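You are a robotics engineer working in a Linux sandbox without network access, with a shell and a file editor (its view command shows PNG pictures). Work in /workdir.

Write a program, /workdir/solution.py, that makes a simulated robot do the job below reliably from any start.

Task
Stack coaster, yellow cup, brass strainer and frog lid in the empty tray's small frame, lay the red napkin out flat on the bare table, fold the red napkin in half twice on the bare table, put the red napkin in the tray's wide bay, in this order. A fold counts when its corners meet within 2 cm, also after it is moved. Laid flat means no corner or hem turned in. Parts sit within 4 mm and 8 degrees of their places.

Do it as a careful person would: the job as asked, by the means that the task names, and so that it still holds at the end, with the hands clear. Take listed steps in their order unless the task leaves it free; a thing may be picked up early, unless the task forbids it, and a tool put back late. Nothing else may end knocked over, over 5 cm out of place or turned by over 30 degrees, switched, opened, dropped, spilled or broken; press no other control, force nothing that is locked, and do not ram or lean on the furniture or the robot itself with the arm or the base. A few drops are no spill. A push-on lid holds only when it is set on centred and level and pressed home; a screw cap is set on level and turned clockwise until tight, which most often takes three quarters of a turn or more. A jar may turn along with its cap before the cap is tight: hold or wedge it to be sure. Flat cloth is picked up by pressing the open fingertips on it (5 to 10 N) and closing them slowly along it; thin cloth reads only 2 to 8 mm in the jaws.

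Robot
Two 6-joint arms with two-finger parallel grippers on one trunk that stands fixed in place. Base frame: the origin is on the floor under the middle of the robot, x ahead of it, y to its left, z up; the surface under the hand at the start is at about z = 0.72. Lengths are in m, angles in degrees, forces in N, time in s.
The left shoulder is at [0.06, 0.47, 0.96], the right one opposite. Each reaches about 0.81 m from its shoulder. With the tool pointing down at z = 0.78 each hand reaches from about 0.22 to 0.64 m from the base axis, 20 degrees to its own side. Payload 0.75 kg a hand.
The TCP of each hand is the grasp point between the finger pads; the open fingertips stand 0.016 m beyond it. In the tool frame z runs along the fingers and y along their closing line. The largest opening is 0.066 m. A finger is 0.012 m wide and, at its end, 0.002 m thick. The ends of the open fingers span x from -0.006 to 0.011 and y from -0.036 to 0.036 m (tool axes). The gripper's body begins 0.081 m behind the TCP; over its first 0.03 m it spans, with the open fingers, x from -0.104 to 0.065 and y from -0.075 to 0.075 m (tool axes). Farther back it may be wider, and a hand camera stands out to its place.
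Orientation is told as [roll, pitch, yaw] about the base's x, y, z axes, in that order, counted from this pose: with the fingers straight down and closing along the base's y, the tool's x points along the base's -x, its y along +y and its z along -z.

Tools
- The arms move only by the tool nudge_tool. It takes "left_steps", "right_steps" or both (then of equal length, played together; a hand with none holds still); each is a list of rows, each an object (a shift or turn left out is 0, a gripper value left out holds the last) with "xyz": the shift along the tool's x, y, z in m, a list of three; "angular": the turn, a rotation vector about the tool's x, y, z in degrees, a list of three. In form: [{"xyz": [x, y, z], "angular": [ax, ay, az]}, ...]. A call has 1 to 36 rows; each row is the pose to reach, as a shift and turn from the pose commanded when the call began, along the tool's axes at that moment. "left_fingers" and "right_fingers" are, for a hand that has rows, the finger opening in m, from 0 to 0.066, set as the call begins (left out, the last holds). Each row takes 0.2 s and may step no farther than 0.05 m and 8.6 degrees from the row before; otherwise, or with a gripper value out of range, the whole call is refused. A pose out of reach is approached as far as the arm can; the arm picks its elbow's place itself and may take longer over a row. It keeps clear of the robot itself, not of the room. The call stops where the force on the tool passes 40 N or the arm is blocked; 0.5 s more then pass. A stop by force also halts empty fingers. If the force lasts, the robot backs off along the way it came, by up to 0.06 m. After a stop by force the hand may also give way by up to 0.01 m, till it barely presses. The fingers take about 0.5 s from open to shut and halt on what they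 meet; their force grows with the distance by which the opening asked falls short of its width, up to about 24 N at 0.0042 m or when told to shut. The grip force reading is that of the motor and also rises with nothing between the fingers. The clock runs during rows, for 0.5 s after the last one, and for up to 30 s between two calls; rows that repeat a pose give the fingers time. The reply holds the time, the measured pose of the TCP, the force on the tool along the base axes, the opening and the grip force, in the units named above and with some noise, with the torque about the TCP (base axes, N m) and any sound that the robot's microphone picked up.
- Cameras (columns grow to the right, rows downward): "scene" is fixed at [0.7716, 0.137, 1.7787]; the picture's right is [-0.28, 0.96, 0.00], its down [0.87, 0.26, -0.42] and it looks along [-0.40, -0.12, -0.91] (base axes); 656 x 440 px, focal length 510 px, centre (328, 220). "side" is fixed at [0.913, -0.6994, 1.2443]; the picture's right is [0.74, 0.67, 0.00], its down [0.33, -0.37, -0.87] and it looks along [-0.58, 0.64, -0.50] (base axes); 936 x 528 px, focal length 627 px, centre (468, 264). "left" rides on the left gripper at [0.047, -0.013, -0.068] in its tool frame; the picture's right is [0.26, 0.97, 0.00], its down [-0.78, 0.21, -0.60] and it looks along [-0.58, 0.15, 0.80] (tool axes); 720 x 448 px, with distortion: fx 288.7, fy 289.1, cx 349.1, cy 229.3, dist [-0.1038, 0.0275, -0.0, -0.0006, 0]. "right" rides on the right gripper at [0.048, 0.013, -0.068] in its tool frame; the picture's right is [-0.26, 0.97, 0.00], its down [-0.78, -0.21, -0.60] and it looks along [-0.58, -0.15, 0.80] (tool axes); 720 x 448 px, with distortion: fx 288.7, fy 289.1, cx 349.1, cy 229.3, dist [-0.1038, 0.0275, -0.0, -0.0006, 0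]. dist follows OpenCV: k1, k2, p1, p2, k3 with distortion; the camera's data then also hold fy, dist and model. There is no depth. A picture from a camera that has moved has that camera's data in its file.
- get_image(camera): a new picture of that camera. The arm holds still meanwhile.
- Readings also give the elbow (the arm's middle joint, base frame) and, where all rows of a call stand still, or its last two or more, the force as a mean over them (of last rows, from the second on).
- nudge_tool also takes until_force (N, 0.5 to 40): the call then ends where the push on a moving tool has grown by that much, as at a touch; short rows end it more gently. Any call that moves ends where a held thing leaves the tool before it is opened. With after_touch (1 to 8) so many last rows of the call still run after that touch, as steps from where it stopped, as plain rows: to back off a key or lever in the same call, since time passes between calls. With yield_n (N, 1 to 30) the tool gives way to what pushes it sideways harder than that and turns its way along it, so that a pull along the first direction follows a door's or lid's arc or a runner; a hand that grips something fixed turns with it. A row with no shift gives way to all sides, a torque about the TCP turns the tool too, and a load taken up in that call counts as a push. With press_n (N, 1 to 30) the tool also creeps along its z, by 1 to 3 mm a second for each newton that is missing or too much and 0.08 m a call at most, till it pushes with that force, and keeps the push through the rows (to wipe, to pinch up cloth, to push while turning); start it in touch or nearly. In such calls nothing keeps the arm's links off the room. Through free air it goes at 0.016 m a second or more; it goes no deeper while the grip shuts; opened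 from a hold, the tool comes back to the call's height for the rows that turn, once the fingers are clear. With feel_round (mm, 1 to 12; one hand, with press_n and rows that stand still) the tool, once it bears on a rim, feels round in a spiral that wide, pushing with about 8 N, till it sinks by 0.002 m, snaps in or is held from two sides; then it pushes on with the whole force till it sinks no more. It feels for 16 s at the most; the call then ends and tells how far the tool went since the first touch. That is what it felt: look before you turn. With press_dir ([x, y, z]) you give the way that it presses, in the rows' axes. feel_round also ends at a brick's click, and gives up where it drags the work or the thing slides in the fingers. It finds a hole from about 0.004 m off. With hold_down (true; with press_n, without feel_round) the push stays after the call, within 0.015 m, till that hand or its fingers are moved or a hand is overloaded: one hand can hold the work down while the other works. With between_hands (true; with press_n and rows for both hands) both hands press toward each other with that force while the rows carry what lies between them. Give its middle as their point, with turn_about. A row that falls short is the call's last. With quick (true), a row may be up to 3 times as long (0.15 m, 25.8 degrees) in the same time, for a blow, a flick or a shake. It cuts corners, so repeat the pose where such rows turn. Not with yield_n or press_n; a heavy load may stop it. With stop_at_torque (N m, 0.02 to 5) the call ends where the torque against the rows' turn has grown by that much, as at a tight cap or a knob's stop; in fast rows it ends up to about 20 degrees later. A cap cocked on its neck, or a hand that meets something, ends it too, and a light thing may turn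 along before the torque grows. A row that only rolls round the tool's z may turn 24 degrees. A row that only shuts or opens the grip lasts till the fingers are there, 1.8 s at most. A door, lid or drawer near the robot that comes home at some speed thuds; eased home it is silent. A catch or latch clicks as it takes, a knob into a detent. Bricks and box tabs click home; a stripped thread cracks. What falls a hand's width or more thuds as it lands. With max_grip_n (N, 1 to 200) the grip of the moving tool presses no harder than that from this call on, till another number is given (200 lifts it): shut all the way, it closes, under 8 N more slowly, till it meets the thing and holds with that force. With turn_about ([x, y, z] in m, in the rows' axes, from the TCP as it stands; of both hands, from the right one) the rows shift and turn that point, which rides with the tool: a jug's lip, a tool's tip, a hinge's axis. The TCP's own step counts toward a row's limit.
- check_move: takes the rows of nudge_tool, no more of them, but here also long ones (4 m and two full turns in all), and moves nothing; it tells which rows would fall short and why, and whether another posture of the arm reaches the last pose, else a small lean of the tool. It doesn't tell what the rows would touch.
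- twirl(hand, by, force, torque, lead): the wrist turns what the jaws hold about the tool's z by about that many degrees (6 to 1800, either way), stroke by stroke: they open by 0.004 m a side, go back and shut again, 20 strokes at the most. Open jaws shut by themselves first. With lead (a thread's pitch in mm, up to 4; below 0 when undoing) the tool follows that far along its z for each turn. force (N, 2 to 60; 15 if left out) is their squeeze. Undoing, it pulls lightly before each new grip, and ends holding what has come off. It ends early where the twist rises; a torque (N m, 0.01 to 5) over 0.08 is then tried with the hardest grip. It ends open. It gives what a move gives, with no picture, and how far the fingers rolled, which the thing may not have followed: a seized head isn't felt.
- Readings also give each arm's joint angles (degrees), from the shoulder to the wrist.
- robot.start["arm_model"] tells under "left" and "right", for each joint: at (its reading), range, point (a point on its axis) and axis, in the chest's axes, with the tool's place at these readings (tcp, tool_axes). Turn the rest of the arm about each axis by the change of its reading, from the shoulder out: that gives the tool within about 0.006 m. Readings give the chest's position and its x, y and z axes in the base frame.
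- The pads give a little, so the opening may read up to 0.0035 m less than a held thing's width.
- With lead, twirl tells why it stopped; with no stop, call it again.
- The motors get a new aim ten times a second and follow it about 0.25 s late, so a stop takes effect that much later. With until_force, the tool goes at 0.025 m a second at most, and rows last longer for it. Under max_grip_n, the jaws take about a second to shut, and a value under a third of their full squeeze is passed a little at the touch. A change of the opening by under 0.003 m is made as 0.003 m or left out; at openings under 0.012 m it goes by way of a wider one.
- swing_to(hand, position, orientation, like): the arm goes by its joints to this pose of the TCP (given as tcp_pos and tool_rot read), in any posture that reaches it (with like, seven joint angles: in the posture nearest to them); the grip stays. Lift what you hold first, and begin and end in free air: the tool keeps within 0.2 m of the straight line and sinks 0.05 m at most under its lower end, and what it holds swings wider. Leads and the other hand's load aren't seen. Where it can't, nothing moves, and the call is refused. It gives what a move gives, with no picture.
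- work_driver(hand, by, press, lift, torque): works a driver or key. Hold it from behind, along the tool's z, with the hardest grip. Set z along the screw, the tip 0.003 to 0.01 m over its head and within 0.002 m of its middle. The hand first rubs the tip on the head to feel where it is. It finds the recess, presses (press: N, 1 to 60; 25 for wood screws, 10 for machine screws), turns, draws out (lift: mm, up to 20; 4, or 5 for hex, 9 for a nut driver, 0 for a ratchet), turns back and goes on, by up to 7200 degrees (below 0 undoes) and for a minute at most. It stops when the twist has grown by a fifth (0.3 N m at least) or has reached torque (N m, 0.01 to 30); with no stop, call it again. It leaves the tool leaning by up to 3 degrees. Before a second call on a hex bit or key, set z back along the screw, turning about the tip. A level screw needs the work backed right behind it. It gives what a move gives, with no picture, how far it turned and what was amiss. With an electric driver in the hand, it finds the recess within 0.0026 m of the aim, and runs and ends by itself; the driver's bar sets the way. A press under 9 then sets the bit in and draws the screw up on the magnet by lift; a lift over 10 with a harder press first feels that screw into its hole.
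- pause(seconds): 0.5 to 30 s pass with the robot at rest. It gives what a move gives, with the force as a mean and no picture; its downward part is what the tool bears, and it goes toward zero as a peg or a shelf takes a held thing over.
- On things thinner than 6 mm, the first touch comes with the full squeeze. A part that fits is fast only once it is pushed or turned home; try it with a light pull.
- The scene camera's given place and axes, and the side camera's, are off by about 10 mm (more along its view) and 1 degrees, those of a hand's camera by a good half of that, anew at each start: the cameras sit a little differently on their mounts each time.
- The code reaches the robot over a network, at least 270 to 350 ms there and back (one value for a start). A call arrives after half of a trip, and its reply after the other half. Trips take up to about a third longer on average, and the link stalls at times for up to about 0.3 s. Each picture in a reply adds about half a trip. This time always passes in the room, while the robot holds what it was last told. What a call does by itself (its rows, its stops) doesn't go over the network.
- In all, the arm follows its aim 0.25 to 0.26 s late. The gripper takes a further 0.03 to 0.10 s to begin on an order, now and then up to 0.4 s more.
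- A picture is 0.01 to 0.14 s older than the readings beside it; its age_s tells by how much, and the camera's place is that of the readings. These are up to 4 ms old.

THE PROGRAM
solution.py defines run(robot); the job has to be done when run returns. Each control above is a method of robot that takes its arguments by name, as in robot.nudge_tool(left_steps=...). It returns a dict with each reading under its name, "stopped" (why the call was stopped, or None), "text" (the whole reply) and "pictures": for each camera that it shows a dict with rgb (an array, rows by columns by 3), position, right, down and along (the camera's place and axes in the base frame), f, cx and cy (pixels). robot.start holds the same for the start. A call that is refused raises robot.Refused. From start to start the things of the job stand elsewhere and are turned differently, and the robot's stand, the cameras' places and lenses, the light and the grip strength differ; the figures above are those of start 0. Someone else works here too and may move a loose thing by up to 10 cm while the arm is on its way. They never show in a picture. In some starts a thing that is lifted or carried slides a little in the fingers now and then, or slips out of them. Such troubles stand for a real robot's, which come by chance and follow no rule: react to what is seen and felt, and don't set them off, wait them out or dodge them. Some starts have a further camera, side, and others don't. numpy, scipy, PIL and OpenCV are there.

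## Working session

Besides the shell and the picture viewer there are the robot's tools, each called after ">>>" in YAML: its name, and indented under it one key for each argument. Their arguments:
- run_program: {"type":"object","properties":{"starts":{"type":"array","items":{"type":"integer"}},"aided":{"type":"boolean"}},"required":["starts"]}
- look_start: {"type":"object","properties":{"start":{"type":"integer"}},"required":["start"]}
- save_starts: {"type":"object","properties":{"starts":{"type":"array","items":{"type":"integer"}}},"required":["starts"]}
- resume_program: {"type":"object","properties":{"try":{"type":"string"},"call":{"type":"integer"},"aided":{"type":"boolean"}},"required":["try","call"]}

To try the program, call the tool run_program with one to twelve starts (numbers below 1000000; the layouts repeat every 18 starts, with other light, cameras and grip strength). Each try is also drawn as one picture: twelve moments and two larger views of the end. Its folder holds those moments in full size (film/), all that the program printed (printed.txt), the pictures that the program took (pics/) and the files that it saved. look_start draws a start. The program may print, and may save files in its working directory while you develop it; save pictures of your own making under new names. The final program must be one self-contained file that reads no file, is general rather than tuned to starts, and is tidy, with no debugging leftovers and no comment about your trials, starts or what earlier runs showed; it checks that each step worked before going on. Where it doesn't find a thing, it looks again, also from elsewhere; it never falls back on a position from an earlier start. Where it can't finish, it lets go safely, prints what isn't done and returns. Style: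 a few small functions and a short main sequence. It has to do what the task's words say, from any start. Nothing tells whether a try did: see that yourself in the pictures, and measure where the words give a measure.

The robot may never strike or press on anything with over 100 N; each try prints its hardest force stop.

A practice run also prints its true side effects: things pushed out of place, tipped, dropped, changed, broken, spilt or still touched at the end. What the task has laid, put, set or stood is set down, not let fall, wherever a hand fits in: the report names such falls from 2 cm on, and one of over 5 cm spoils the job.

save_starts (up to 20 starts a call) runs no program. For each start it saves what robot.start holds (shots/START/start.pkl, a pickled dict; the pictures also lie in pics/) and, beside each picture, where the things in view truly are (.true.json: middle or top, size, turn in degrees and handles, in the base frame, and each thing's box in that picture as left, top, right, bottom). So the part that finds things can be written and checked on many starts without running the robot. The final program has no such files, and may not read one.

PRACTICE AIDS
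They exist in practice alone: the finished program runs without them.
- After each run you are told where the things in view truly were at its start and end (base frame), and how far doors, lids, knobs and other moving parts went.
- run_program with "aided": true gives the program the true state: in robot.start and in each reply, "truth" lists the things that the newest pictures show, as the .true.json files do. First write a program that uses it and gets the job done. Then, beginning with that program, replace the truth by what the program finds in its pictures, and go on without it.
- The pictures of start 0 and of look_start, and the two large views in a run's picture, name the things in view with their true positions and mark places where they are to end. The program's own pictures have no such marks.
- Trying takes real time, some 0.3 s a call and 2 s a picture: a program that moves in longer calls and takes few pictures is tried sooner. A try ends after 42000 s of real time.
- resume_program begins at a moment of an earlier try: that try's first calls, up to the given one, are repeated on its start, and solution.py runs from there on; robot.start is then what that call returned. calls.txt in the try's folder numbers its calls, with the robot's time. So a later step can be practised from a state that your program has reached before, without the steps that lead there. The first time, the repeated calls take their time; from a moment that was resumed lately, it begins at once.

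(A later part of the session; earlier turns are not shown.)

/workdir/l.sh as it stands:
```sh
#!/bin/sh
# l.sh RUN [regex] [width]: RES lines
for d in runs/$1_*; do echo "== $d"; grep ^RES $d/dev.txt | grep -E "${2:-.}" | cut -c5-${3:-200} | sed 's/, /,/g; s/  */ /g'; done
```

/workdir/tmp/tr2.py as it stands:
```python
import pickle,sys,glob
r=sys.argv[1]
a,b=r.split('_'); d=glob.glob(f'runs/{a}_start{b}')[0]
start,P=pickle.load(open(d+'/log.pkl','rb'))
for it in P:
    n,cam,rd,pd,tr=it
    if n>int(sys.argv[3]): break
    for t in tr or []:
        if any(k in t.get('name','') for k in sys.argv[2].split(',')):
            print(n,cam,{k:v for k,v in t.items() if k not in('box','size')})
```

View /workdir/tmp/v.png

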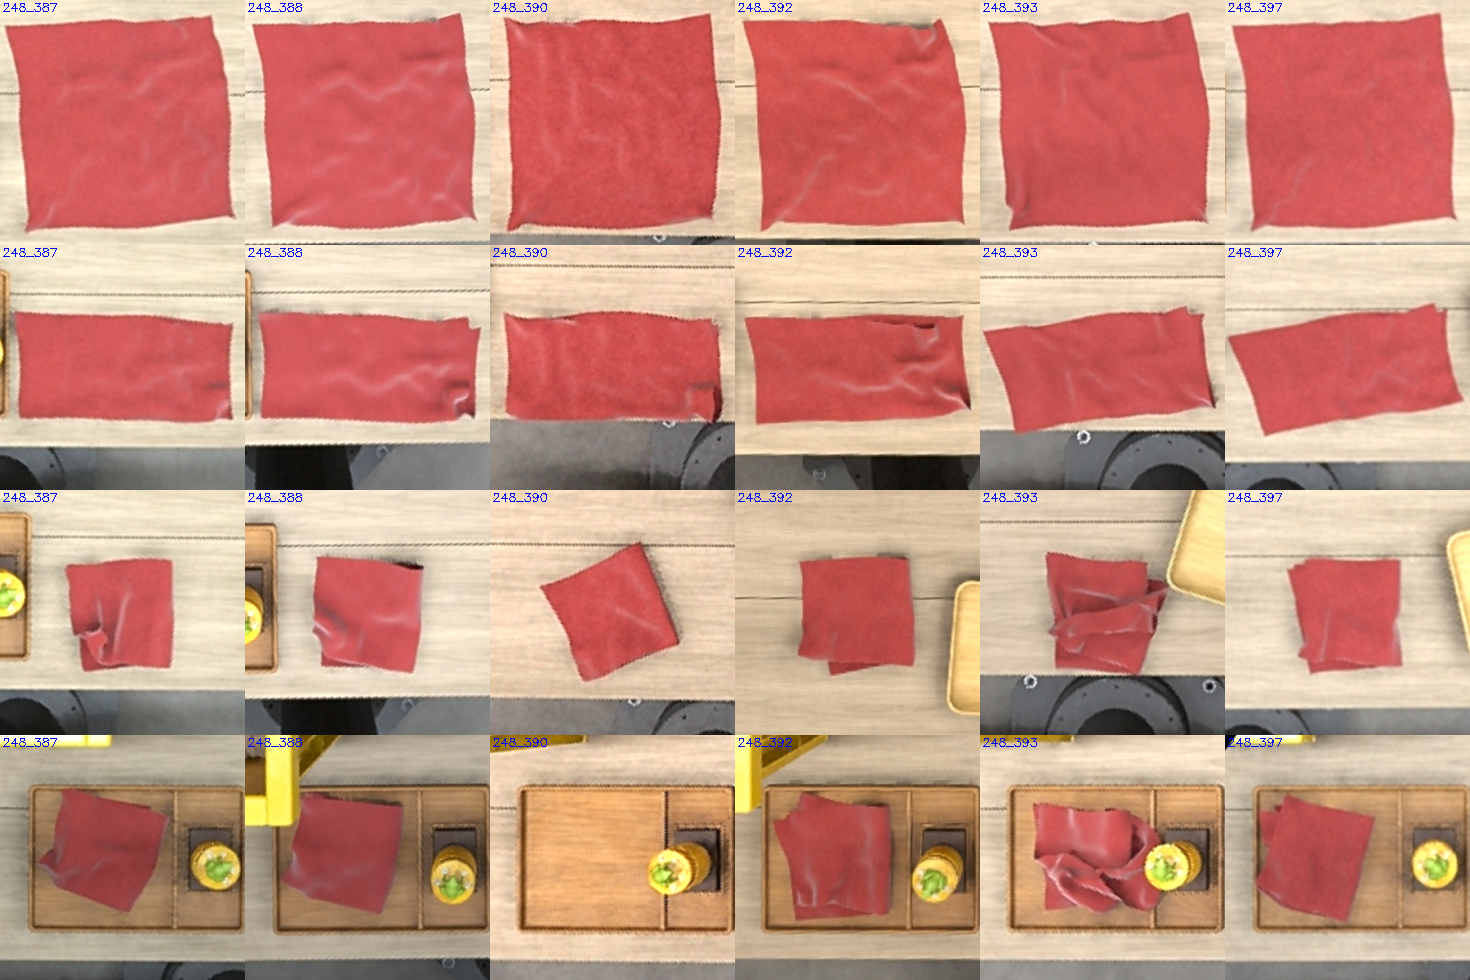

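```bash
cd /workdir; ./l.sh 248 'spread|laid|hang|down|F1' 190 | awk '/==/{p=($0~/386|391|393|394|397/); n=0} p&&n++<30'
```

```text
== runs/248_start386
 spread [266. 257. 267. 275.] [384. 369.] [5,14,18,8] (0.92,0.74) 0.121 [0.0017,0.0017]
laid [1,2,3,0] [269,269,271,275] [378,389] [3,9,7,5] (0.95,0.731)
state laid 225
 hang T-B [[28,12],[46,14]] y [2,14,-17,-3] x [-13,15,-22,24] z [35,33,28,31] [252]
 down [0.33 0.029] [[21,10],[9,12]] [253] ['hd-90 t39>23','hd-268 t20>60'] [0.001,0.0017]
F1 True T-B left [20,10,1] right [10,12,7]
== runs/248_start391
 spread [255. 261. 261. 275.] [378. 367.] [1,17,18,8] (0.89,0.745) 0.121 [0.0017,0.0017]
laid [1,2,3,0] [260,265,263,276] [370,382] [3,10,8,1] (0.94,0.735)
state laid 206
 hang T-B [[3,9],[43,1]] y [7,16,-11,-10] x [10,13,-15,28] z [36,32,30,48] [252]
 down [0.33 0.12] [[3,11],[-1,10]] [251] ['hd-90 t39>24','hd-270 t42>31'] [0.0017,0.0056]
F1 True T-B left [3,11,2] right [1,10,8]
== runs/248_start393
 spread [262. 259. 268. 259.] [382. 359.] [4,16,18,8] (0.89,0.742) 0.121 [0.0015,0.0008]
laid [1,2,3,0] [271,260,271,260] [367,384] [1,11,8,4] (0.93,0.732)
state laid 217
 hang T-B [[5,11],[42,21]] y [0,11,-13,8] x [0,5,-11,31] z [38,33,36,41] [250]
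 down [0.331 0.076] [[10,11],[12,23]] [250] ['hd-91 t39>23','hd-268 t34>30'] [0.0019,0.0053]
F1 True T-B left [5,11,2] right [11,24,8]
== runs/248_start394
 spread [265. 254. 255. 276.] [389. 353.] [4,15,10,5] (0.89,0.741) 0.121 [0.0018,0.0016]
laid [1,2,3,0] [271,270,253,276] [366,390] [3,4,5,4] (0.91,0.736)
state laid 221
 hang T-B [[8,11],[43,19]] y [-1,10,-16,3] x [9,17,-14,29] z [27,25,31,38] [254]
 down [ 0.305 -0.023] [[8,9],[3,11]] [254] ['hd-92 t34>32','hd-269 t19>75'] [0.0018,0.0018]
F1 True T-B left [7,9,7] right [4,12,7]
== runs/248_start397
 spread [268. 255. 267. 271.] [383. 367.] [7,19,18,4] (0.91,0.739) 0.121 [0.0018,0.0014]
laid [1,2,3,0] [267,269,270,271] [375,387] [8,8,4,7] (0.94,0.73)
state laid 226
 hang T-B [[21,8],[40,10]] y [3,11,-14,-4] x [-10,11,-35,5] z [32,29,37,31] [247]
 down [0.33 0.024] [[5,10],[11,21]] [250] ['hd-90 t39>22','hd-269 t20>61'] [0.0018,0.0016]
F1 True T-B left [0,10,5] right [9,18,6]
```

```bash
cd /workdir; for s in 393 397; do grep -B7 -A9 'RES  down' runs/248_start$s/dev.txt | grep -v -E 'pic ' | cut -c1-200; python3 tmp/tr2.py 248_start$s 'red napkin' 300 2>&1 | tail -5 | cut -c1-200; done
```

```text
RES  hang T-B [[5, 11], [42, 21]] y [0, 11, -13, 8] x [0, 5, -11, 31] z [38, 33, 36, 41] [250]
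   ease 0.2 ['hd-90 t38>25', 'hd-268 t33>29']
#245 t=466.9 rt=679 27 {} l:[0.3245, 0.193, 0.7604][38.0, 9.2, -80.4] F[1.9, -8.8, 2.8] w0.0019 r:[0.326, -0.0525, 0.7628][-31.6, -13.2, 100.2] F[0.9, 9.0, 1.5] w0.0053  
   miss l [ 4.9 -2.5  2.6]
   miss r [4.4 2.5 2.4]
RES  down [0.331 0.076] [[10, 11], [12, 23]] [250] ['hd-91 t39>23', 'hd-268 t34>30'] [0.0019, 0.0053]
#247 t=468.6 rt=685 1 {'left_fingers': 0.025, 'right_fingers': 0.025} l:[0.3284, 0.2049, 0.7581][38.2, 10.3, -78.8] F[0.5, -0.6, 1.3] w0.0247 r:[0.3352, -0.0653, 0.7587][-31.8, -12.1, 98.8] F[1.6, 1.5
   ease 0.0 ['hd-90 t39>25', 'hd-268 t34>27']
#248 t=470.2 rt=688 4 {} l:[0.3168, 0.2062, 0.7875][38.0, 10.4, -78.2] F[3.2, -5.5, -6.6] w0.0247 r:[0.322, -0.0658, 0.7885][-31.5, -11.6, 98.8] F[3.9, 7.8, -6.7] w0.0251  
   miss l [-0.   1.3 -0.8]
   miss r [-1.8 -0.5 -0.4]
   ease 0.0 ['hd-89 t39>26', 'hd-268 t33>26']
#249 t=471.5 rt=689 2 {} l:[0.3179, 0.2048, 0.8379][38.4, 10.4, -78.3] F[0.0, -0.1, -4.6] w0.0247 r:[0.3222, -0.065, 0.8367][-31.9, -11.8, 99.1] F[0.0, -1.0, -5.7] w0.0251  
   miss l [ 0.7 -1.4  0.2]
   miss r [-0.4  0.8 -1.7]
Traceback (most recent call last):
  File "/workdir/tmp/tr2.py", line 3, in <module>
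    a,b=r.split('_'); d=glob.glob(f'runs/{a}_start{b}')[0]
                        ~~~~~~~~~~~~~~~~~~~~~~~~~~~~~~~^^^
IndexError: list index out of range
RES  hang T-B [[21, 8], [40, 10]] y [3, 11, -14, -4] x [-10, 11, -35, 5] z [32, 29, 37, 31] [247]
   ease 0.5 ['hd-90 t38>25', 'hd-269 t19>64']
#254 t=471.6 rt=677 27 {} l:[0.3194, 0.1544, 0.7586][35.9, 10.7, -78.8] F[1.6, -10.8, 2.1] w0.0018 r:[0.3277, -0.1099, 0.766][-10.7, -15.2, 97.7] F[1.7, 12.1, 3.0] w0.0016  
   miss l [ 4.7 -4.6  3.8]
   miss r [7.  0.9 5.1]
RES  down [0.33  0.024] [[5, 10], [11, 21]] [250] ['hd-90 t39>22', 'hd-269 t20>61'] [0.0018, 0.0016]
#256 t=473.3 rt=683 1 {'left_fingers': 0.025, 'right_fingers': 0.025} l:[0.3267, 0.1733, 0.7544][35.9, 12.4, -76.5] F[1.4, -2.0, 1.5] w0.0248 r:[0.3361, -0.1247, 0.761][-9.9, -14.3, 95.9] F[0.4, 0.4, 
   ease 0.0 ['hd-89 t40>27', 'hd90 t19>60']
#257 t=474.9 rt=685 4 {} l:[0.313, 0.1732, 0.7838][35.8, 12.7, -75.9] F[2.6, -6.5, -6.2] w0.0248 r:[0.3241, -0.1264, 0.7894][-9.5, -14.1, 95.6] F[4.5, 4.8, -5.8] w0.0246  
   miss l [-1.5  0.4 -0.1]
   miss r [-0.5 -1.6 -1.6]
   ease 0.0 ['hd-89 t40>28', 'hd90 t19>60']
#258 t=476.1 rt=685 2 {} l:[0.3126, 0.1709, 0.8322][35.4, 12.3, -76.8] F[1.3, 0.6, -5.4] w0.0248 r:[0.3243, -0.1235, 0.8395][-10.1, -14.1, 95.6] F[0.3, 0.1, -6.3] w0.0246  
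   miss l [-0.1 -1.6 -0.7]
   miss r [-0.3  3.   0.4]
Traceback (most recent call last):
  File "/workdir/tmp/tr2.py", line 3, in <module>
    a,b=r.split('_'); d=glob.glob(f'runs/{a}_start{b}')[0]
                        ~~~~~~~~~~~~~~~~~~~~~~~~~~~~~~~^^^
IndexError: list index out of range
```

```bash
cd /workdir; cat tmp/tr2.py; python3 tmp/crop.py '248_393 248_397' 'down:0:side:0 down:0:scene:1 down:0:side:1' 3 '(0,0,936,528)'; grep -A16 'RES  down' runs/248_start397/dev.txt | tail -7 | cut -c1-200
```

```text
import pickle,sys,glob
r=sys.argv[1]
a,b=r.split('_'); d=glob.glob(f'runs/{a}_start{b}')[0]
start,P=pickle.load(open(d+'/log.pkl','rb'))
for it in P:
    n,cam,rd,pd,tr=it
    if n>int(sys.argv[3]): break
    for t in tr or []:
        if any(k in t.get('name','') for k in sys.argv[2].split(',')):
            print(n,cam,{k:v for k,v in t.items() if k not in('box','size')})
   ease 0.0 ['hd-70 t0>0', 'hd70 t0>0']
#259 t=479.8 rt=688 14 {'left_fingers': 0.066, 'right_fingers': 0.066} l:[0.151, 0.2224, 0.9897][-2.5, -0.2, -67.9] F[1.6, -7.7, 0.7] w0.0658 r:[0.1594, -0.2261, 0.989][-1.0, 1.8, 73.2] F[2.7, 4.4, -2
   miss l [-0.1  0.5  2.8]
   miss r [ 1.9 -3.   1.1]
#260 pic {'camera': 'scene'}
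RES  overview 0.0346 [138, 287] 9 0.87 [132, 259, 115, 281] (0.49, 0.743)
#261 pic {'camera': 'side'}
```

View /workdir/tmp/v.png

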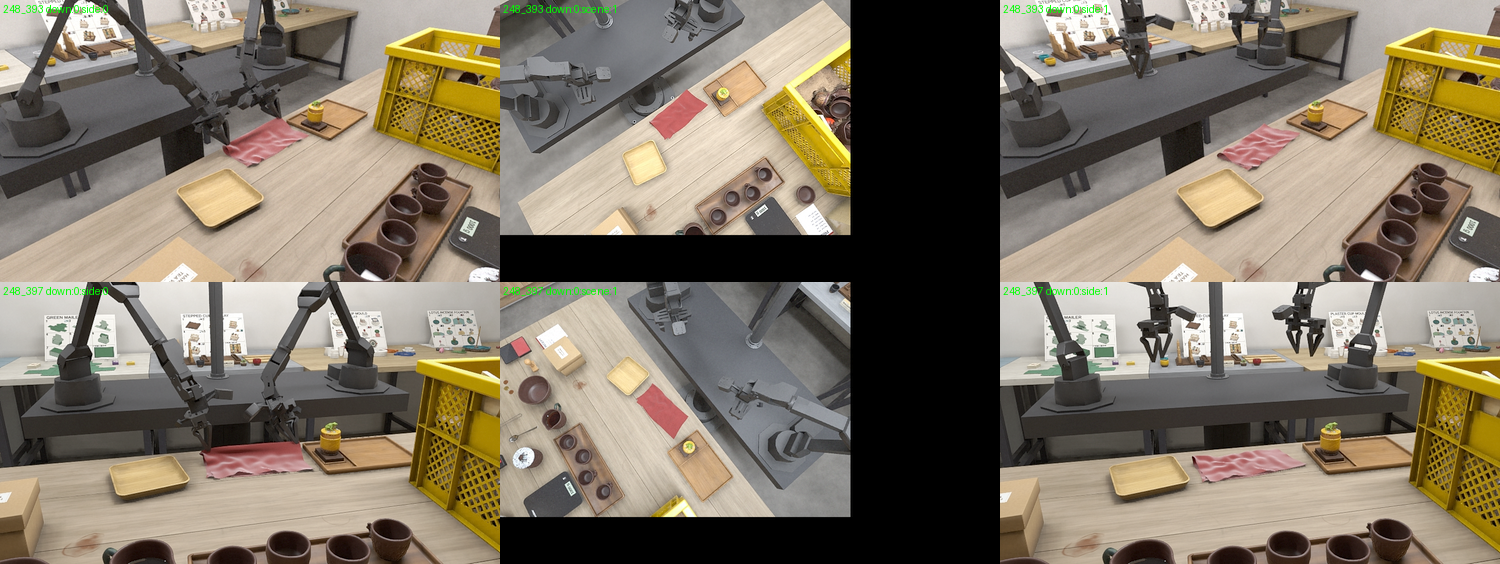

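```bash
cd /workdir; ./l.sh 248 'end|crease|pinched|taken|ear|far|tow|room|off|carry' 185 | awk '/==/{p=($0~/387|388/); n=0} p&&n++<23'; grep -n "def tow" -A22 src/f_cloth.py
```

```text
== runs/248_start387
end 1 [408,-216] 88 [[279,-5,1],[286,-12,9],[16,-10,5],[0,-10,1]]
 crease [-9,120]
 pinched 0.0016 hd-92 t42>-82 [23,112,8] moved [[2,-3,1],[2,-3,0]] [(116,7.6),(113,8.2),(111,8.8),(111,9.1)]
 taken True [0.0016,0.0019] [[-30,7,-25],[-28,-5,-34]] [40,23,100]
 ear [35]
 far [418,31] c [[-11,7,1],[-3,1,9],[-215,-5,99],[-228,-2,99]] tips [[-197,105,65],[-200,20,73]] ['hd-37 t38>-39','hd0 t44>76'] [0.0016,0.0019]
 far [416,27] c [[-8,6,1],[0,0,10],[-97,0,102],[-113,5,105]] tips [[-87,106,77],[-91,25,72]] ['hd5 t33>-34','hd0 t28>70'] [0.0016,0.0019]
 far [416,27] c [[-8,6,1],[0,-1,10],[-46,3,57],[-60,8,63]] tips [[-41,108,34],[-47,28,26]] ['hd42 t33>-35','hd0 t17>57'] [0.0016,0.0019]
 far [416,27] c [[-8,6,1],[0,-1,9],[-48,1,44],[-61,7,49]] tips [[-37,101,16],[-47,26,14]] ['hd42 t33>-33','hd2 t17>65'] [0.0016,0.0019]
 off [414,23] [[-4,-4,1],[3,4,8],[-10,-38,47],[-16,-46,57]] tip [-23,-43,14]
 off [414,24] [[-4,-5,1],[4,5,2],[1,2,3],[-2,8,10]] tip [-22,26,12]
 tow [352,-72] [0,-98] [[419,-74],[412,-83],[414,-73],[417,-81]]
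room 3D 12 xy 11 [[-4,-5,1],[4,4,2],[2,-3,3],[-2,5,9]] [27,-294,4]
end -1 [412,-78] -87 [[4,-1,1],[-4,-8,2],[3,-6,3],[-5,-3,9]]
 crease [1,132]
 pinched 0.0025 hd-267 t15>24 [49,108,10] moved [[6,-3,0],[7,-3,0],[9,1,0],[10,2,0]] [(121,-11.0),(125,-10.9),(113,-13.0),(112,-13.2)]
 taken True [0.0029,0.0025] [[-32,21,9],[-42,9,4],[-51,5,-2],[-50,1,-21]] [63,31,95]
 carry up 0.0027 hd-6 t33>-30 [-66,-340,177] [[-39,12,14],[-45,6,5],[-53,0,-1],[-51,-6,-20]]
 carry lay 0.0027 hd-1 t31>-9 [-5,-29,158] [[-37,9,13],[-43,5,4],[-50,0,-1],[-49,-10,-20]]
 carry lay 0.0027 hd-1 t31>-65 [20,29,100] [[-35,16,11],[-41,6,4],[-50,0,-2],[-48,-5,-21]]
 carry lay 0.0027 hd-0 t42>-72 [45,74,27] [[-33,14,15],[-41,5,4],[-49,1,-1],[-48,-4,-21]]
 off [474,302] [[-1,-7,6],[2,7,9],[8,2,17],[6,14,17]] tip [-52,30,77]
== runs/248_start388
end 1 [400,-206] 88 [[277,-12,8],[289,-17,13],[15,-16,1],[-1,-2,1]]
 crease [-12,108]
 pinched 0.0018 hd-92 t42>-81 [17,95,9] moved [[3,-2,0],[3,-3,0]] [(104,7.7),(103,8.1),(102,8.9),(100,9.9)]
 taken True [0.0018,0.0018] [[-27,-2,-11],[-19,-1,-32]] [41,23,95]
 ear [33]
 far [444,44] c [[-20,14,7],[-10,8,12],[-226,26,83],[-238,40,98]] tips [[-210,127,67],[-213,49,72]] ['hd-37 t40>-39','hd0 t44>76'] [0.0018,0.0018]
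 far [441,36] c [[-12,11,7],[-1,5,12],[-86,-1,90],[-100,14,106]] tips [[-80,97,83],[-83,26,73]] ['hd5 t33>-34','hd0 t28>70'] [0.0018,0.0018]
 far [441,36] c [[-12,10,7],[-2,5,12],[-42,-1,43],[-54,13,63]] tips [[-38,99,34],[-45,28,27]] ['hd41 t34>-35','hd0 t16>65'] [0.0018,0.0018]
 far [441,36] c [[-11,10,2],[-2,4,10],[-49,-4,27],[-55,6,47]] tips [[-34,87,19],[-46,24,13]] ['hd37 t36>-25','hd4 t18>83'] [0.0018,0.0018]
 off [434,29] [[-3,-5,3],[3,5,10],[-3,-50,30],[1,-62,36]] tip [-16,-41,12]
 off [434,31] [[-3,-5,1],[3,5,3],[2,-6,3],[4,9,6]] tip [-17,36,10]
 tow [355,-56] [0,-102] [[436,-69],[431,-79],[437,-65],[436,-80]]
room 3D 16 xy 15 [[-4,-6,2],[1,4,4],[1,-7,4],[2,8,7]] [48,-303,4]
end -1 [436,-72] -95 [[8,5,2],[-3,1,4],[8,0,4],[-7,0,7]]
 crease [3,137]
 pinched 0.0024 hd85 t14>16 [50,118,7] moved [[2,-2,0],[1,-3,0],[3,-2,1],[-1,2,-1]] [(125,-11.1),(126,-11.1),(120,-12.5),(118,-13.0)]
 taken True [0.0027,0.0021] [[-37,13,1],[-46,10,-6],[-40,-4,7],[-45,-1,-17]] [62,29,95]
 carry up 0.0027 hd-8 t34>-13 [-46,-320,185] [[-40,4,6],[-48,-2,-5],[-39,-8,6],[-43,-10,-19]]
 carry lay 0.0027 hd1 t30>-7 [-6,-27,155] [[-41,4,7],[-49,-3,-4],[-40,-8,6],[-45,-8,-18]]
 carry lay 0.0027 hd0 t31>-64 [19,29,103] [[-40,4,6],[-48,-1,-5],[-40,-6,7],[-46,-6,-18]]
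 carry lay 0.0027 hd1 t42>-71 [44,74,25] [[-38,12,9],[-49,-1,-6],[-42,-5,6],[-47,-3,-18]]
 off [475,318] [[-1,-8,11],[1,8,18],[-5,-7,13],[-6,16,16]] tip [-57,27,75]
181:def tow(rig, point, by, width=.04):
182-    """Draws the fingertips along the table, and the cloth with them unless it is held."""
183-    arm = min(rig.arms, key=lambda arm: norm(point + by / 2 - arm.shoulder) + (arm.tip[2] < TABLE + .015))
184-    poise(rig, arm, point, heading(point - arm.shoulder), width)
185-    rig.steer({arm: shifted(arm.pose, by + unit(by) * .01)}, give=LEVEL, speed=0.05, **arm.pressing(3))
186-    rig.steer(lifted(now([arm]), .05), give=FREE)
187-
188-
189-def let_go(rig, arms, width=0.045):
190-    """Opens and lifts those of the hands that are not wide open."""
191-    if arms := [arm for arm in arms if arm.width < .063]:
192-        rig.stay(arms, grip=width)
193-        rig.steer(lifted(now(arms), .05), give=FREE, speed=0.08)
194-
195-
```

```bash
cd /workdir; ./l.sh 248 'end -1|slide|taken' 185 | awk '/==/{p=($0~/386|387|388|391|394|395|396/); q=0; if(p)print} /end -1/{q=1} p&&q' | sed 's/ slide//'
```

```text
== runs/248_start386
end -1 [488,34] -83 [[4,17,1],[-4,-3,3],[3,8,3],[8,0,7]]
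 hd31 t65>-114 [79,66,-6] [-14,103,18] [[12,17,1],[7,0,2],[13,12,3],[17,8,8]]
 hd31 t65>-114 [77,65,5] [47,100,8] [[13,20,1],[9,2,1],[16,10,2],[21,6,8]]
 hd31 t64>-115 [78,64,3] [49,103,22] [[15,26,4],[11,7,3],[19,15,3],[27,9,8]]
 hd7 t53>-90 [78,39,-13] [52,32,15] [[44,3,21],[35,-4,27],[45,-1,20],[54,-4,23]]
 taken True [0.0027,0.0024] [[-25,1,-13],[-32,-2,-25],[-31,-1,-11],[-31,-9,-5]] [62,32,95]
== runs/248_start387
end -1 [412,-78] -87 [[4,-1,1],[-4,-8,2],[3,-6,3],[-5,-3,9]]
 hd25 t55>-107 [78,47,4] [-14,92,17] [[12,5,1],[4,-3,2],[14,2,3],[3,5,8]]
 hd26 t55>-107 [68,48,21] [49,91,4] [[17,12,1],[9,5,2],[19,7,2],[9,8,5]]
 hd28 t57>-109 [72,50,18] [49,93,23] [[22,16,0],[15,8,1],[22,9,2],[14,7,2]]
 hd5 t50>-94 [58,40,15] [52,31,16] [[43,-2,3],[43,-13,11],[53,-16,4],[41,-18,16]]
 taken True [0.0029,0.0025] [[-32,21,9],[-42,9,4],[-51,5,-2],[-50,1,-21]] [63,31,95]
== runs/248_start388
end -1 [436,-72] -95 [[8,5,2],[-3,1,4],[8,0,4],[-7,0,7]]
 hd11 t46>-110 [65,51,14] [-13,92,25] [[20,10,2],[9,6,4],[21,6,4],[2,11,5]]
 hd15 t50>-113 [65,55,22] [47,98,4] [[20,11,1],[9,7,1],[21,6,3],[1,14,1]]
 hd17 t50>-114 [66,55,22] [48,94,24] [[23,9,1],[12,3,1],[26,3,3],[3,13,1]]
 hd-5 t46>-82 [59,29,11] [50,29,18] [[40,-9,10],[34,-15,19],[45,-9,15],[30,-11,29]]
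 taken True [0.0027,0.0021] [[-37,13,1],[-46,10,-6],[-40,-4,7],[-45,-1,-17]] [62,29,95]
== runs/248_start391
end -1 [484,78] -92 [[3,3,1],[-10,5,1],[-15,10,1],[-7,-3,7]]
 hd24 t59>-98 [87,51,-34] [-13,99,15] [[19,2,1],[6,2,1],[3,5,1],[5,6,8]]
 hd25 t58>-97 [90,47,-29] [48,99,5] [[18,3,1],[6,2,1],[2,4,1],[5,6,8]]
 hd28 t59>-99 [88,49,-26] [50,99,28] [[18,2,1],[5,0,1],[2,2,1],[5,3,8]]
 hd-2 t57>-98 [77,50,-31] [52,28,16] [[32,-14,11],[21,-13,17],[20,-13,18],[30,-14,29]]
 taken True [0.0026,0.0023] [[-42,10,-19],[-39,12,-32],[-39,11,-31],[-39,-8,-28]] [61,28,95]
== runs/248_start394
end -1 [449,-28] -85 [[17,4,1],[7,-3,1],[-4,2,1],[-1,-4,3]]
 hd29 t58>-104 [83,48,-10] [-13,104,17] [[23,11,1],[13,4,1],[1,9,1],[2,10,2]]
 hd29 t59>-104 [77,47,2] [47,102,6] [[22,10,0],[13,2,1],[1,9,1],[3,5,2]]
 hd31 t61>-107 [78,50,3] [50,103,25] [[22,9,1],[14,0,1],[1,9,1],[3,5,2]]
 hd5 t54>-92 [70,38,-6] [52,29,19] [[43,-2,25],[33,-5,28],[25,-6,34],[27,-1,36]]
 taken True [0.0029,0.0024] [[-28,3,-15],[-30,2,-25],[-29,5,-35],[-25,0,-33]] [62,29,95]
== runs/248_start395
end -1 [478,53] -85 [[4,6,1],[-3,-4,4],[-11,12,1],[0,2,7]]
 hd49 t56>-90 [97,44,-15] [-13,97,18] [[16,9,1],[9,2,2],[3,12,1],[12,10,6]]
 hd49 t55>-90 [95,40,-6] [47,99,6] [[16,10,1],[8,4,2],[2,14,1],[12,13,7]]
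 hd49 t55>-90 [96,40,-8] [48,99,26] [[16,10,1],[8,4,2],[3,14,1],[13,12,7]]
 hd5 t53>-91 [79,43,-22] [52,27,20] [[33,-9,21],[28,-11,33],[27,-7,35],[37,-7,35]]
 taken True [0.0023,0.0021] [[-33,7,-19],[-32,1,-32],[-29,1,-33],[-28,-7,-23]] [62,27,95]
== runs/248_start396
end -1 [493,26] -84 [[16,6,1],[6,0,1],[-4,-7,1],[3,-9,8]]
 hd30 t65>-115 [79,67,-7] [-12,103,17] [[22,11,0],[14,5,1],[3,-2,1],[10,-2,7]]
 hd30 t65>-115 [78,65,3] [48,104,6] [[22,11,0],[13,7,1],[3,2,1],[11,-1,8]]
 hd31 t64>-115 [78,65,2] [48,103,24] [[22,12,0],[13,7,1],[3,3,1],[10,0,9]]
 hd6 t53>-90 [78,41,-14] [50,29,15] [[41,-6,14],[31,-8,23],[25,-20,21],[31,-15,29]]
 taken True [0.0024,0.0027] [[-34,6,-10],[-34,-1,-24],[-48,1,-28],[-42,-8,-26]] [60,29,95]
```

```bash
cd /workdir && wc -l src/*.py && cat b.sh build.sh && cat src/i_main.py && cat src/h_turn.py
```

```text
  109 src/a_base.py
   91 src/b1_room.py
  266 src/b2_robot.py
  286 src/c_vision.py
  176 src/d_survey.py
  209 src/e_stack.py
  195 src/f_cloth.py
  170 src/g_lay.py
  203 src/h_fold.py
  249 src/h_turn.py
   29 src/i_main.py
 1983 total
#!/bin/sh
cd /workdir; rm -rf tmp/lock; mkdir tmp/lock; ./build.sh dev/st.py dev/pt.py dev/log3.py dev/var.py dev/x44.py "$@"
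#!/bin/sh
# usage: build.sh [dev main]; without argument: the final program
cd /workdir
if [ -n "$1" ]; then cat src/*.py dev/hooks.py "$@" > solution.py; else cat src/*.py > solution.py; fi
python3 -m py_compile solution.py && wc -l solution.py
cat src/*.py | grep -oE "^(def|class) \w+|^[A-Za-z_]+ =" | sort | uniq -d | sed "s/^/DUPLICATE /"


# ---------------------------------------------------------------- the job

def withdraw(rig):
    """Sets down whatever the hands still hold, and takes them clear."""
    for arm in rig.arms:
        if .0006 < arm.width < .059:
            floor = rig.room.top_near(arm.tip, .03) + .003
            rig.move({arm: shifted(arm.pose, UP * min(0, floor - arm.tip[2]))}, speed=0.04, free=False, until_force=10)
            rig.stay([arm], grip=OPEN)
            rig.move(lifted(now([arm]), .06), speed=0.06)
    park(rig)


def run(robot):
    rig = Rig(robot)
    steps = {"find the things": survey,
             **{f"stack the {part.name}": partial(stack, part=part) for part in PARTS},
             "lay out and fold the napkin": fold_napkin,
             "put the napkin in the tray": stow}
    try:
        for name in list(steps):
            steps[name](rig)
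            del steps[name]
    except Trouble as trouble:
        print(f"Not done: {'; '.join(steps)}. Reason: {trouble}.")
        with suppress(Trouble):
            withdraw(rig)


# ---------------------------------------------------------------- the second fold, and stowing
# One hand lifts an end of the folded napkin a little by its crease. The other one passes a finger under the raised
# hem and along it to the open corner. So it takes all layers there by their faces, flat and in line.

# Stations of that finger: shares of its depth and of the hem, height and share of its roll; and height of the crease.
SLIDE = [(-.9, 1, .03, 1, .05), (-.3, 1, .014, 1, .05), (.95, 1, .004, 1, .05), (1, 1, .028, 1, .05), (1, .45, .02, .5, .04), (1, 0, .014, 0, .025)]


class End:
    """The right (side 1) or left end of the folded napkin. Its axes run into the cloth, to the crease and up."""

    def __init__(self, corner, yaw, side, opposite=None):
        self.corner, self.yaw, self.side, self.opposite = at_height(corner, 0), yaw, side, opposite
        self.axes = np.array([toward(yaw), toward(yaw + 90 * side), UP])

    def at(self, *offset):
        return self.corner + np.array(offset) @ self.axes

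    def sight(self, view):
        """Puts the open corner where a picture shows it. False if it does not."""
        corner = Outline(view, self.corner, .08, .006).squared(self.corner, -self.axes[:2])
        DBG('sight', self, corner)
        self.corner = self.corner if corner is None else corner
        return corner is not None

    def crease_hand(self, tip, share):
        """The hand that holds the crease, after a share of the turn."""
        return tilted(hand_pose(tip, self.yaw + 190 + 135 * share), self.yaw - 125, 32)

    def corner_hand(self, tip, tilt, lean, roll=0):
        """The hand that holds the open corner, tilted into the cloth, leaning and rolled away from the crease."""
        return tilted(hand_pose(tip, self.yaw - (90 + roll) * self.side, lean), self.yaw, tilt)


def standing(pose, width, point):
    """The tilted hand, opened to a width, with the middle of its lower fingertip just over a point."""
    edge = apply(pose, [[x, -np.sign(pose[2, 1]) * (width / 2 + .002), 0] for x in (-.006, .011)])
    return shifted(pose, point - np.r_[edge.mean(0)[:2], edge[:, 2].min()])


def pinch_crease(rig, arm, end, guess, along, outside, tilt):
    """Pins the layers near the crease's end with one fingertip, and rolls the crease up against it with the other."""
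    width = .036
    rig.travel({arm: viewpoint(rig, arm, guess, end.yaw + 180, 20, .09)}, grip=width, max_grip_n=200)
    outline = Outline(rig.look(arm), guess, .1, .006)
    crease = outline.squared(guess, end.axes[:2] * [[-1], [1]])
    if crease is None:
        return False
    DBG('crease', end, crease)

    def hand(lean, short):
        pose = tilted(hand_pose(crease, end.yaw + 180, lean), end.yaw - 90 * end.side, tilt)
        into, out, _ = end.axes @ (outline.rim - crease).T
        edge = out[np.abs(into - along - short + .008) < .012].max(initial=-.006)
        return standing(pose, width, crease + [along + short, edge + outside, .002] @ end.axes)

    goal = cheapest(rig, arm, [(abs(lean - 20) + 1500 * short, hand(lean, short))
                               for lean in range(5, 56, 5) for short in np.arange(0, .041, .005)], width)
    end.short = max((goal[:3, 3] - crease) @ end.axes[0] - along, 0)
    rig.steer({arm: shifted(goal, UP * .03)})
    rig.lower({arm: goal}, hover=.012, within=.003)
    for grip in np.linspace(width, .009, 4):
        behind = (arm.tip - goal[:3, 3]) @ end.axes[1] + P.get('follow', .5) * (width - grip) / 2
        bear_down(rig, {arm: -end.axes[1] * behind * (grip < width)}, grip, P.get('fm', 5))
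        DBG('closing', arm)
    ease_off(rig, [arm])
    rig.stay([arm], grip=0)
    DBG('pinched', end, arm)
    return has_cloth(arm)


def take_corner(rig, arm, lifter, end, bite):
    """Raises the pinched crease, slides a finger in under it and on to the open corner, and shuts the hand there."""
    def raised(height):
        return {lifter: shifted(pinch, [0, -height ** 2 / .22, height] @ end.axes)}

    inset, slit = (.024, P.get('slit', .006)) if end.side > 0 else (.03, P.get('slit3', .03))

    def slide(tilt, lean, back, roll):
        run = (lifter.tip - end.corner) @ end.axes[1] - inset - .005
        return [{arm: standing(end.corner_hand(end.corner, tilt, lean - back * rolled, roll * rolled), OPEN if into < 1 else slit,
                               end.at(into * bite, inset + run * share, height))} | raised(crease)
                for into, share, height, rolled, crease in SLIDE]

    pinch = tilted(lifter.pose, end.yaw - 90 * end.side, max(30 - np.degrees(abs(lifter.pose[2, 1])), 0))
    rig.steer(raised(.03), raised(.05), speed=0.05)
    if not (end.sight(rig.look(arm)) and has_cloth(lifter)):
        rig.steer(raised(.015), speed=0.05)
        return False
    way = min((slide(*angles) for angles in product((57, 53, 49, 45), (10, -5), (0, 12, 24), (0, 15, 30))),
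              key=lambda way: max(rig.strain(way), .002))
    for part, grip in ((way[:2], None), (way[2:3], None), ([{arm: way[3][arm]}], slit), (way[4:], None)):
        rig.steer(*part, give=(.001, 5, 10, 10), speed=0.05, grip=grip)
        DBG('slide', end, arm)
    end.bite, end.span = end.axes @ (arm.tip - end.corner), max((pinch[:3, 3] - arm.tip) @ end.axes[1], .095)
    rig.stay([arm], grip=0)
    return has_cloth(arm, lifter)


def slip_off(rig, arm):
    """Opens the hand a little and draws it back along its fingers."""
    rig.stay([arm], grip=.024)
    rig.steer({arm: arm.pose @ frame(position=-UP * .065)}, give=FREE, speed=0.06)


def take_end(rig, side, pinches, bite, thickness):
    """Takes an end of the folded napkin in both hands. Returns the end, or None.

    If only the upper layers come, their crease is pushed back to bare the one below for the next pinch.
    """
    lifter, taker = rig.arms[::side]
    for along, outside, tilt in pinches:
        corners = overview(rig).corners()
        crease, corner, opposite = corners[[1, 2, 3] if side > 0 else [0, 3, 2]]
        end = End(corner, heading(side * np.array([1, -1, -1, 1]) @ corners), side, opposite)
        DBG('end', end)
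        rig.travel({taker: end.corner_hand(end.at(-.03, -.01, .085), 30, 0)}, grip=OPEN, max_grip_n=200)
        taken = pinch_crease(rig, lifter, end, crease, along, outside, tilt) and take_corner(rig, taker, lifter, end, bite)
        DBG('taken', end, taken)
        if taken and taker.width > thickness:
            return end
        if taken and along < .03:
            back = at_height(lifter.tip + end.axes[0] * P.get('bare', .035), .008)
            rig.steer({lifter: shifted(lifter.pose, back - lifter.tip)}, speed=0.05)
        for arm in (taker, lifter):
            slip_off(rig, arm)
    return None


def held_length(rig):
    """How far the hem reaches in between the right hand's fingers, as the left hand sees it."""
    beside = apply(rig.right.pose, [np.linspace([.02, 0, 0], [.02, 0, -.059], 60)])
    return np.clip(redness(rig.look(rig.left), beside)[0].sum() / 1000, .031, .046)


def apart(poses):
    left, right = poses.values()
    return norm((left - right)[:3, 3])


def turn_over(rig, end):
    """Draws the strip along by its held end, turns that over like a page and lays it on the other end.

    How high the end is lifted sets the length of the upper half.
    """
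    def hands(angle, radius):
        ray, share = [-np.cos(np.radians(angle)), 0, np.sin(np.radians(angle))] @ far.axes, angle / 180
        tip = far.at(-SIDE / 2, end.bite[1] - P.get('out', -.003) * share, .004) + ray * radius
        return {rig.left: far.crease_hand(tip + far.axes[1] * (end.span - .007 + .003 * share) + ray * ((ear - .011) * share - end.short), share),
                rig.right: far.corner_hand(tip, 60 - 50 * share, 10)}

    def swing(*stations):
        rig.steer(*(way := [hands(*station) for station in stations]), give=TAUT, speed=0.06)
        end.span += apart(now(rig.arms)) - apart(way[-1])

    (x, y, _), ear = end.opposite, held_length(rig)
    DBG('ear', ear)
    clear = DISH.place[1] + .085 * np.abs(toward(DISH.yaw)).sum()
    far, lift, reach = End([x, min(max(clear + SIDE / 2 + .01, (x - .42) / 2), y)], 90, 1), SIDE / 2 - ear - P.get('lift', .013), SIDE / 2 - ear - P.get('reach', .011)
    first = hands(25, .09)
    ahead = far.axes[0] * max(rig.right.tip[1] - first[rig.right][1, 3] - .04, 0)
    rig.steer({arm: shifted(first[arm], ahead) for arm in rig.arms}, give=TAUT, speed=0.06, free=False)
    for stations in (((25, .09), (60, .08)), ((90, lift), (120, lift - .005)), ((145, reach), (165, reach))):
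        swing(*stations)
        view, lower = rig.look(rig.right), End(far.corner, -90, -1)
        view.clear[:, :int(view.project(rig.right.tip)[0]) + 10] = 0
        lower.sight(view)
        far.corner = lower.corner
        DBG('far', far)
    for _ in range(8):
        taut = apart(now(rig.arms))
        end.span -= .005
        swing((165, reach))
        if apart(now(rig.arms)) < taut - .0022:
            break
    rig.steer(hands(P.get('last', 174), reach), give=TAUT, speed=0.04, free=False)
    DBG('far', far)
    smooth_off(rig, min(far.corner[1] + P.get('wipe', .033), TRAY.place[1] - .163))


def smooth_off(rig, y):
    """Lets go of the hem that stands up between the fingers, and wipes it down to the left as far as y."""
    rig.stay(rig.arms, grip=P.get('op', .026))
    DBG('off', rig.right)
    rig.steer({arm: shifted(arm.pose, [0, y - arm.tip[1], P.get('rise', 0)]) for arm in rig.arms}, give=TAUT, speed=0.04)
    DBG('off', rig.right)
    rig.steer(lifted(now(rig.arms), .07), give=FREE)


def fold_again(rig):
    """Folds the strip in half."""
    end = take_end(rig, 1, [(.025, .014, 7.5), (.025, .011, 4.5), (.03, .008, 4)], P.get('bite2', .037), 0)
    if not end:
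        return False
    turn_over(rig, end)
    return overview(rig).fills(.145, .14, .018)


def fold_napkin(rig):
    """Lays the napkin out and folds it twice; begins anew if a fold does not come out."""
    for attempt in range(P.get('tries', 3)):
        lay_out(rig)
        if fold_once(rig) and fold_again(rig):
            return
        let_go(rig, rig.arms)
    raise Trouble("the corners do not meet")


# Stations of the hand that lays the folded napkin down: x, y and height from its middle, lean and tilt.
STAND = [(-.005, -.07, .19, 30, 0), (-.005, -.074, .15, 30, 5), (.012, -.055, .122, 20, 15), (.02, -.012, .095, 13, 28),
         (.024, .018, .058, 12, 38), (.032, .028, .03, 12, 40), (.044, .032, .02, 12, 40)]


def make_room(rig):
    """Draws the folded napkin away from the stack, if a hand would not fit between them."""
    corners = overview(rig).corners()
    by = corners[[0, 3], 1].mean() - TRAY.place[1] + .3
    if by > .015:
        tow(rig, corners[1:3].mean(0) + [0, .035, 0], toward(-90) * by)


def stow(rig):
    """Lifts the folded napkin by its open corner, stands it on its fold in the tray's wide bay and lays it down."""
    def hand(place, x, y, height, lean, tilt):
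        return {rig.left: place @ tilted(hand_pose([x, y, height], 0, lean), -90, tilt)}

    make_room(rig)
    end = take_end(rig, -1, [(.05, .009, 11), (.02, .009, 9), (.014, .012, 5), (.014, .01, 7)], P.get('bite3', .05), .00215)
    if not end:
        raise Trouble("cannot pick up the folded napkin")
    slip_off(rig, rig.right)
    park(rig, [rig.right])
    here, bay = level(end.at(.07, .07, 0), end.yaw + 90), TRAY.pose @ frame(position=[0, .044, .006])
    rig.steer(*[hand(here, *station) for station in ((.04, .03, .07, 15, 32), (.01, .02, .13, 25, 15), (-.02, .03, .19, 30, 0))], speed=0.08)
    DBG('carry', 'up')
    rig.travel(hand(bay, 0, -.02, .28, 30, 0), over=.29, give=HELD, speed=0.12)
    for way in (STAND[:2], STAND[2:4], STAND[4:]):
        rig.steer(*[hand(bay, *station) for station in way], give=TAUT, speed=0.07)
        DBG('carry', 'lay')
    slip_off(rig, rig.left)
    DBG('off', rig.left)
    if not overview(rig).fills(.145, .14, .03):
        raise Trouble("the napkin has come unfolded")


def DBG(*a):
    pass
```

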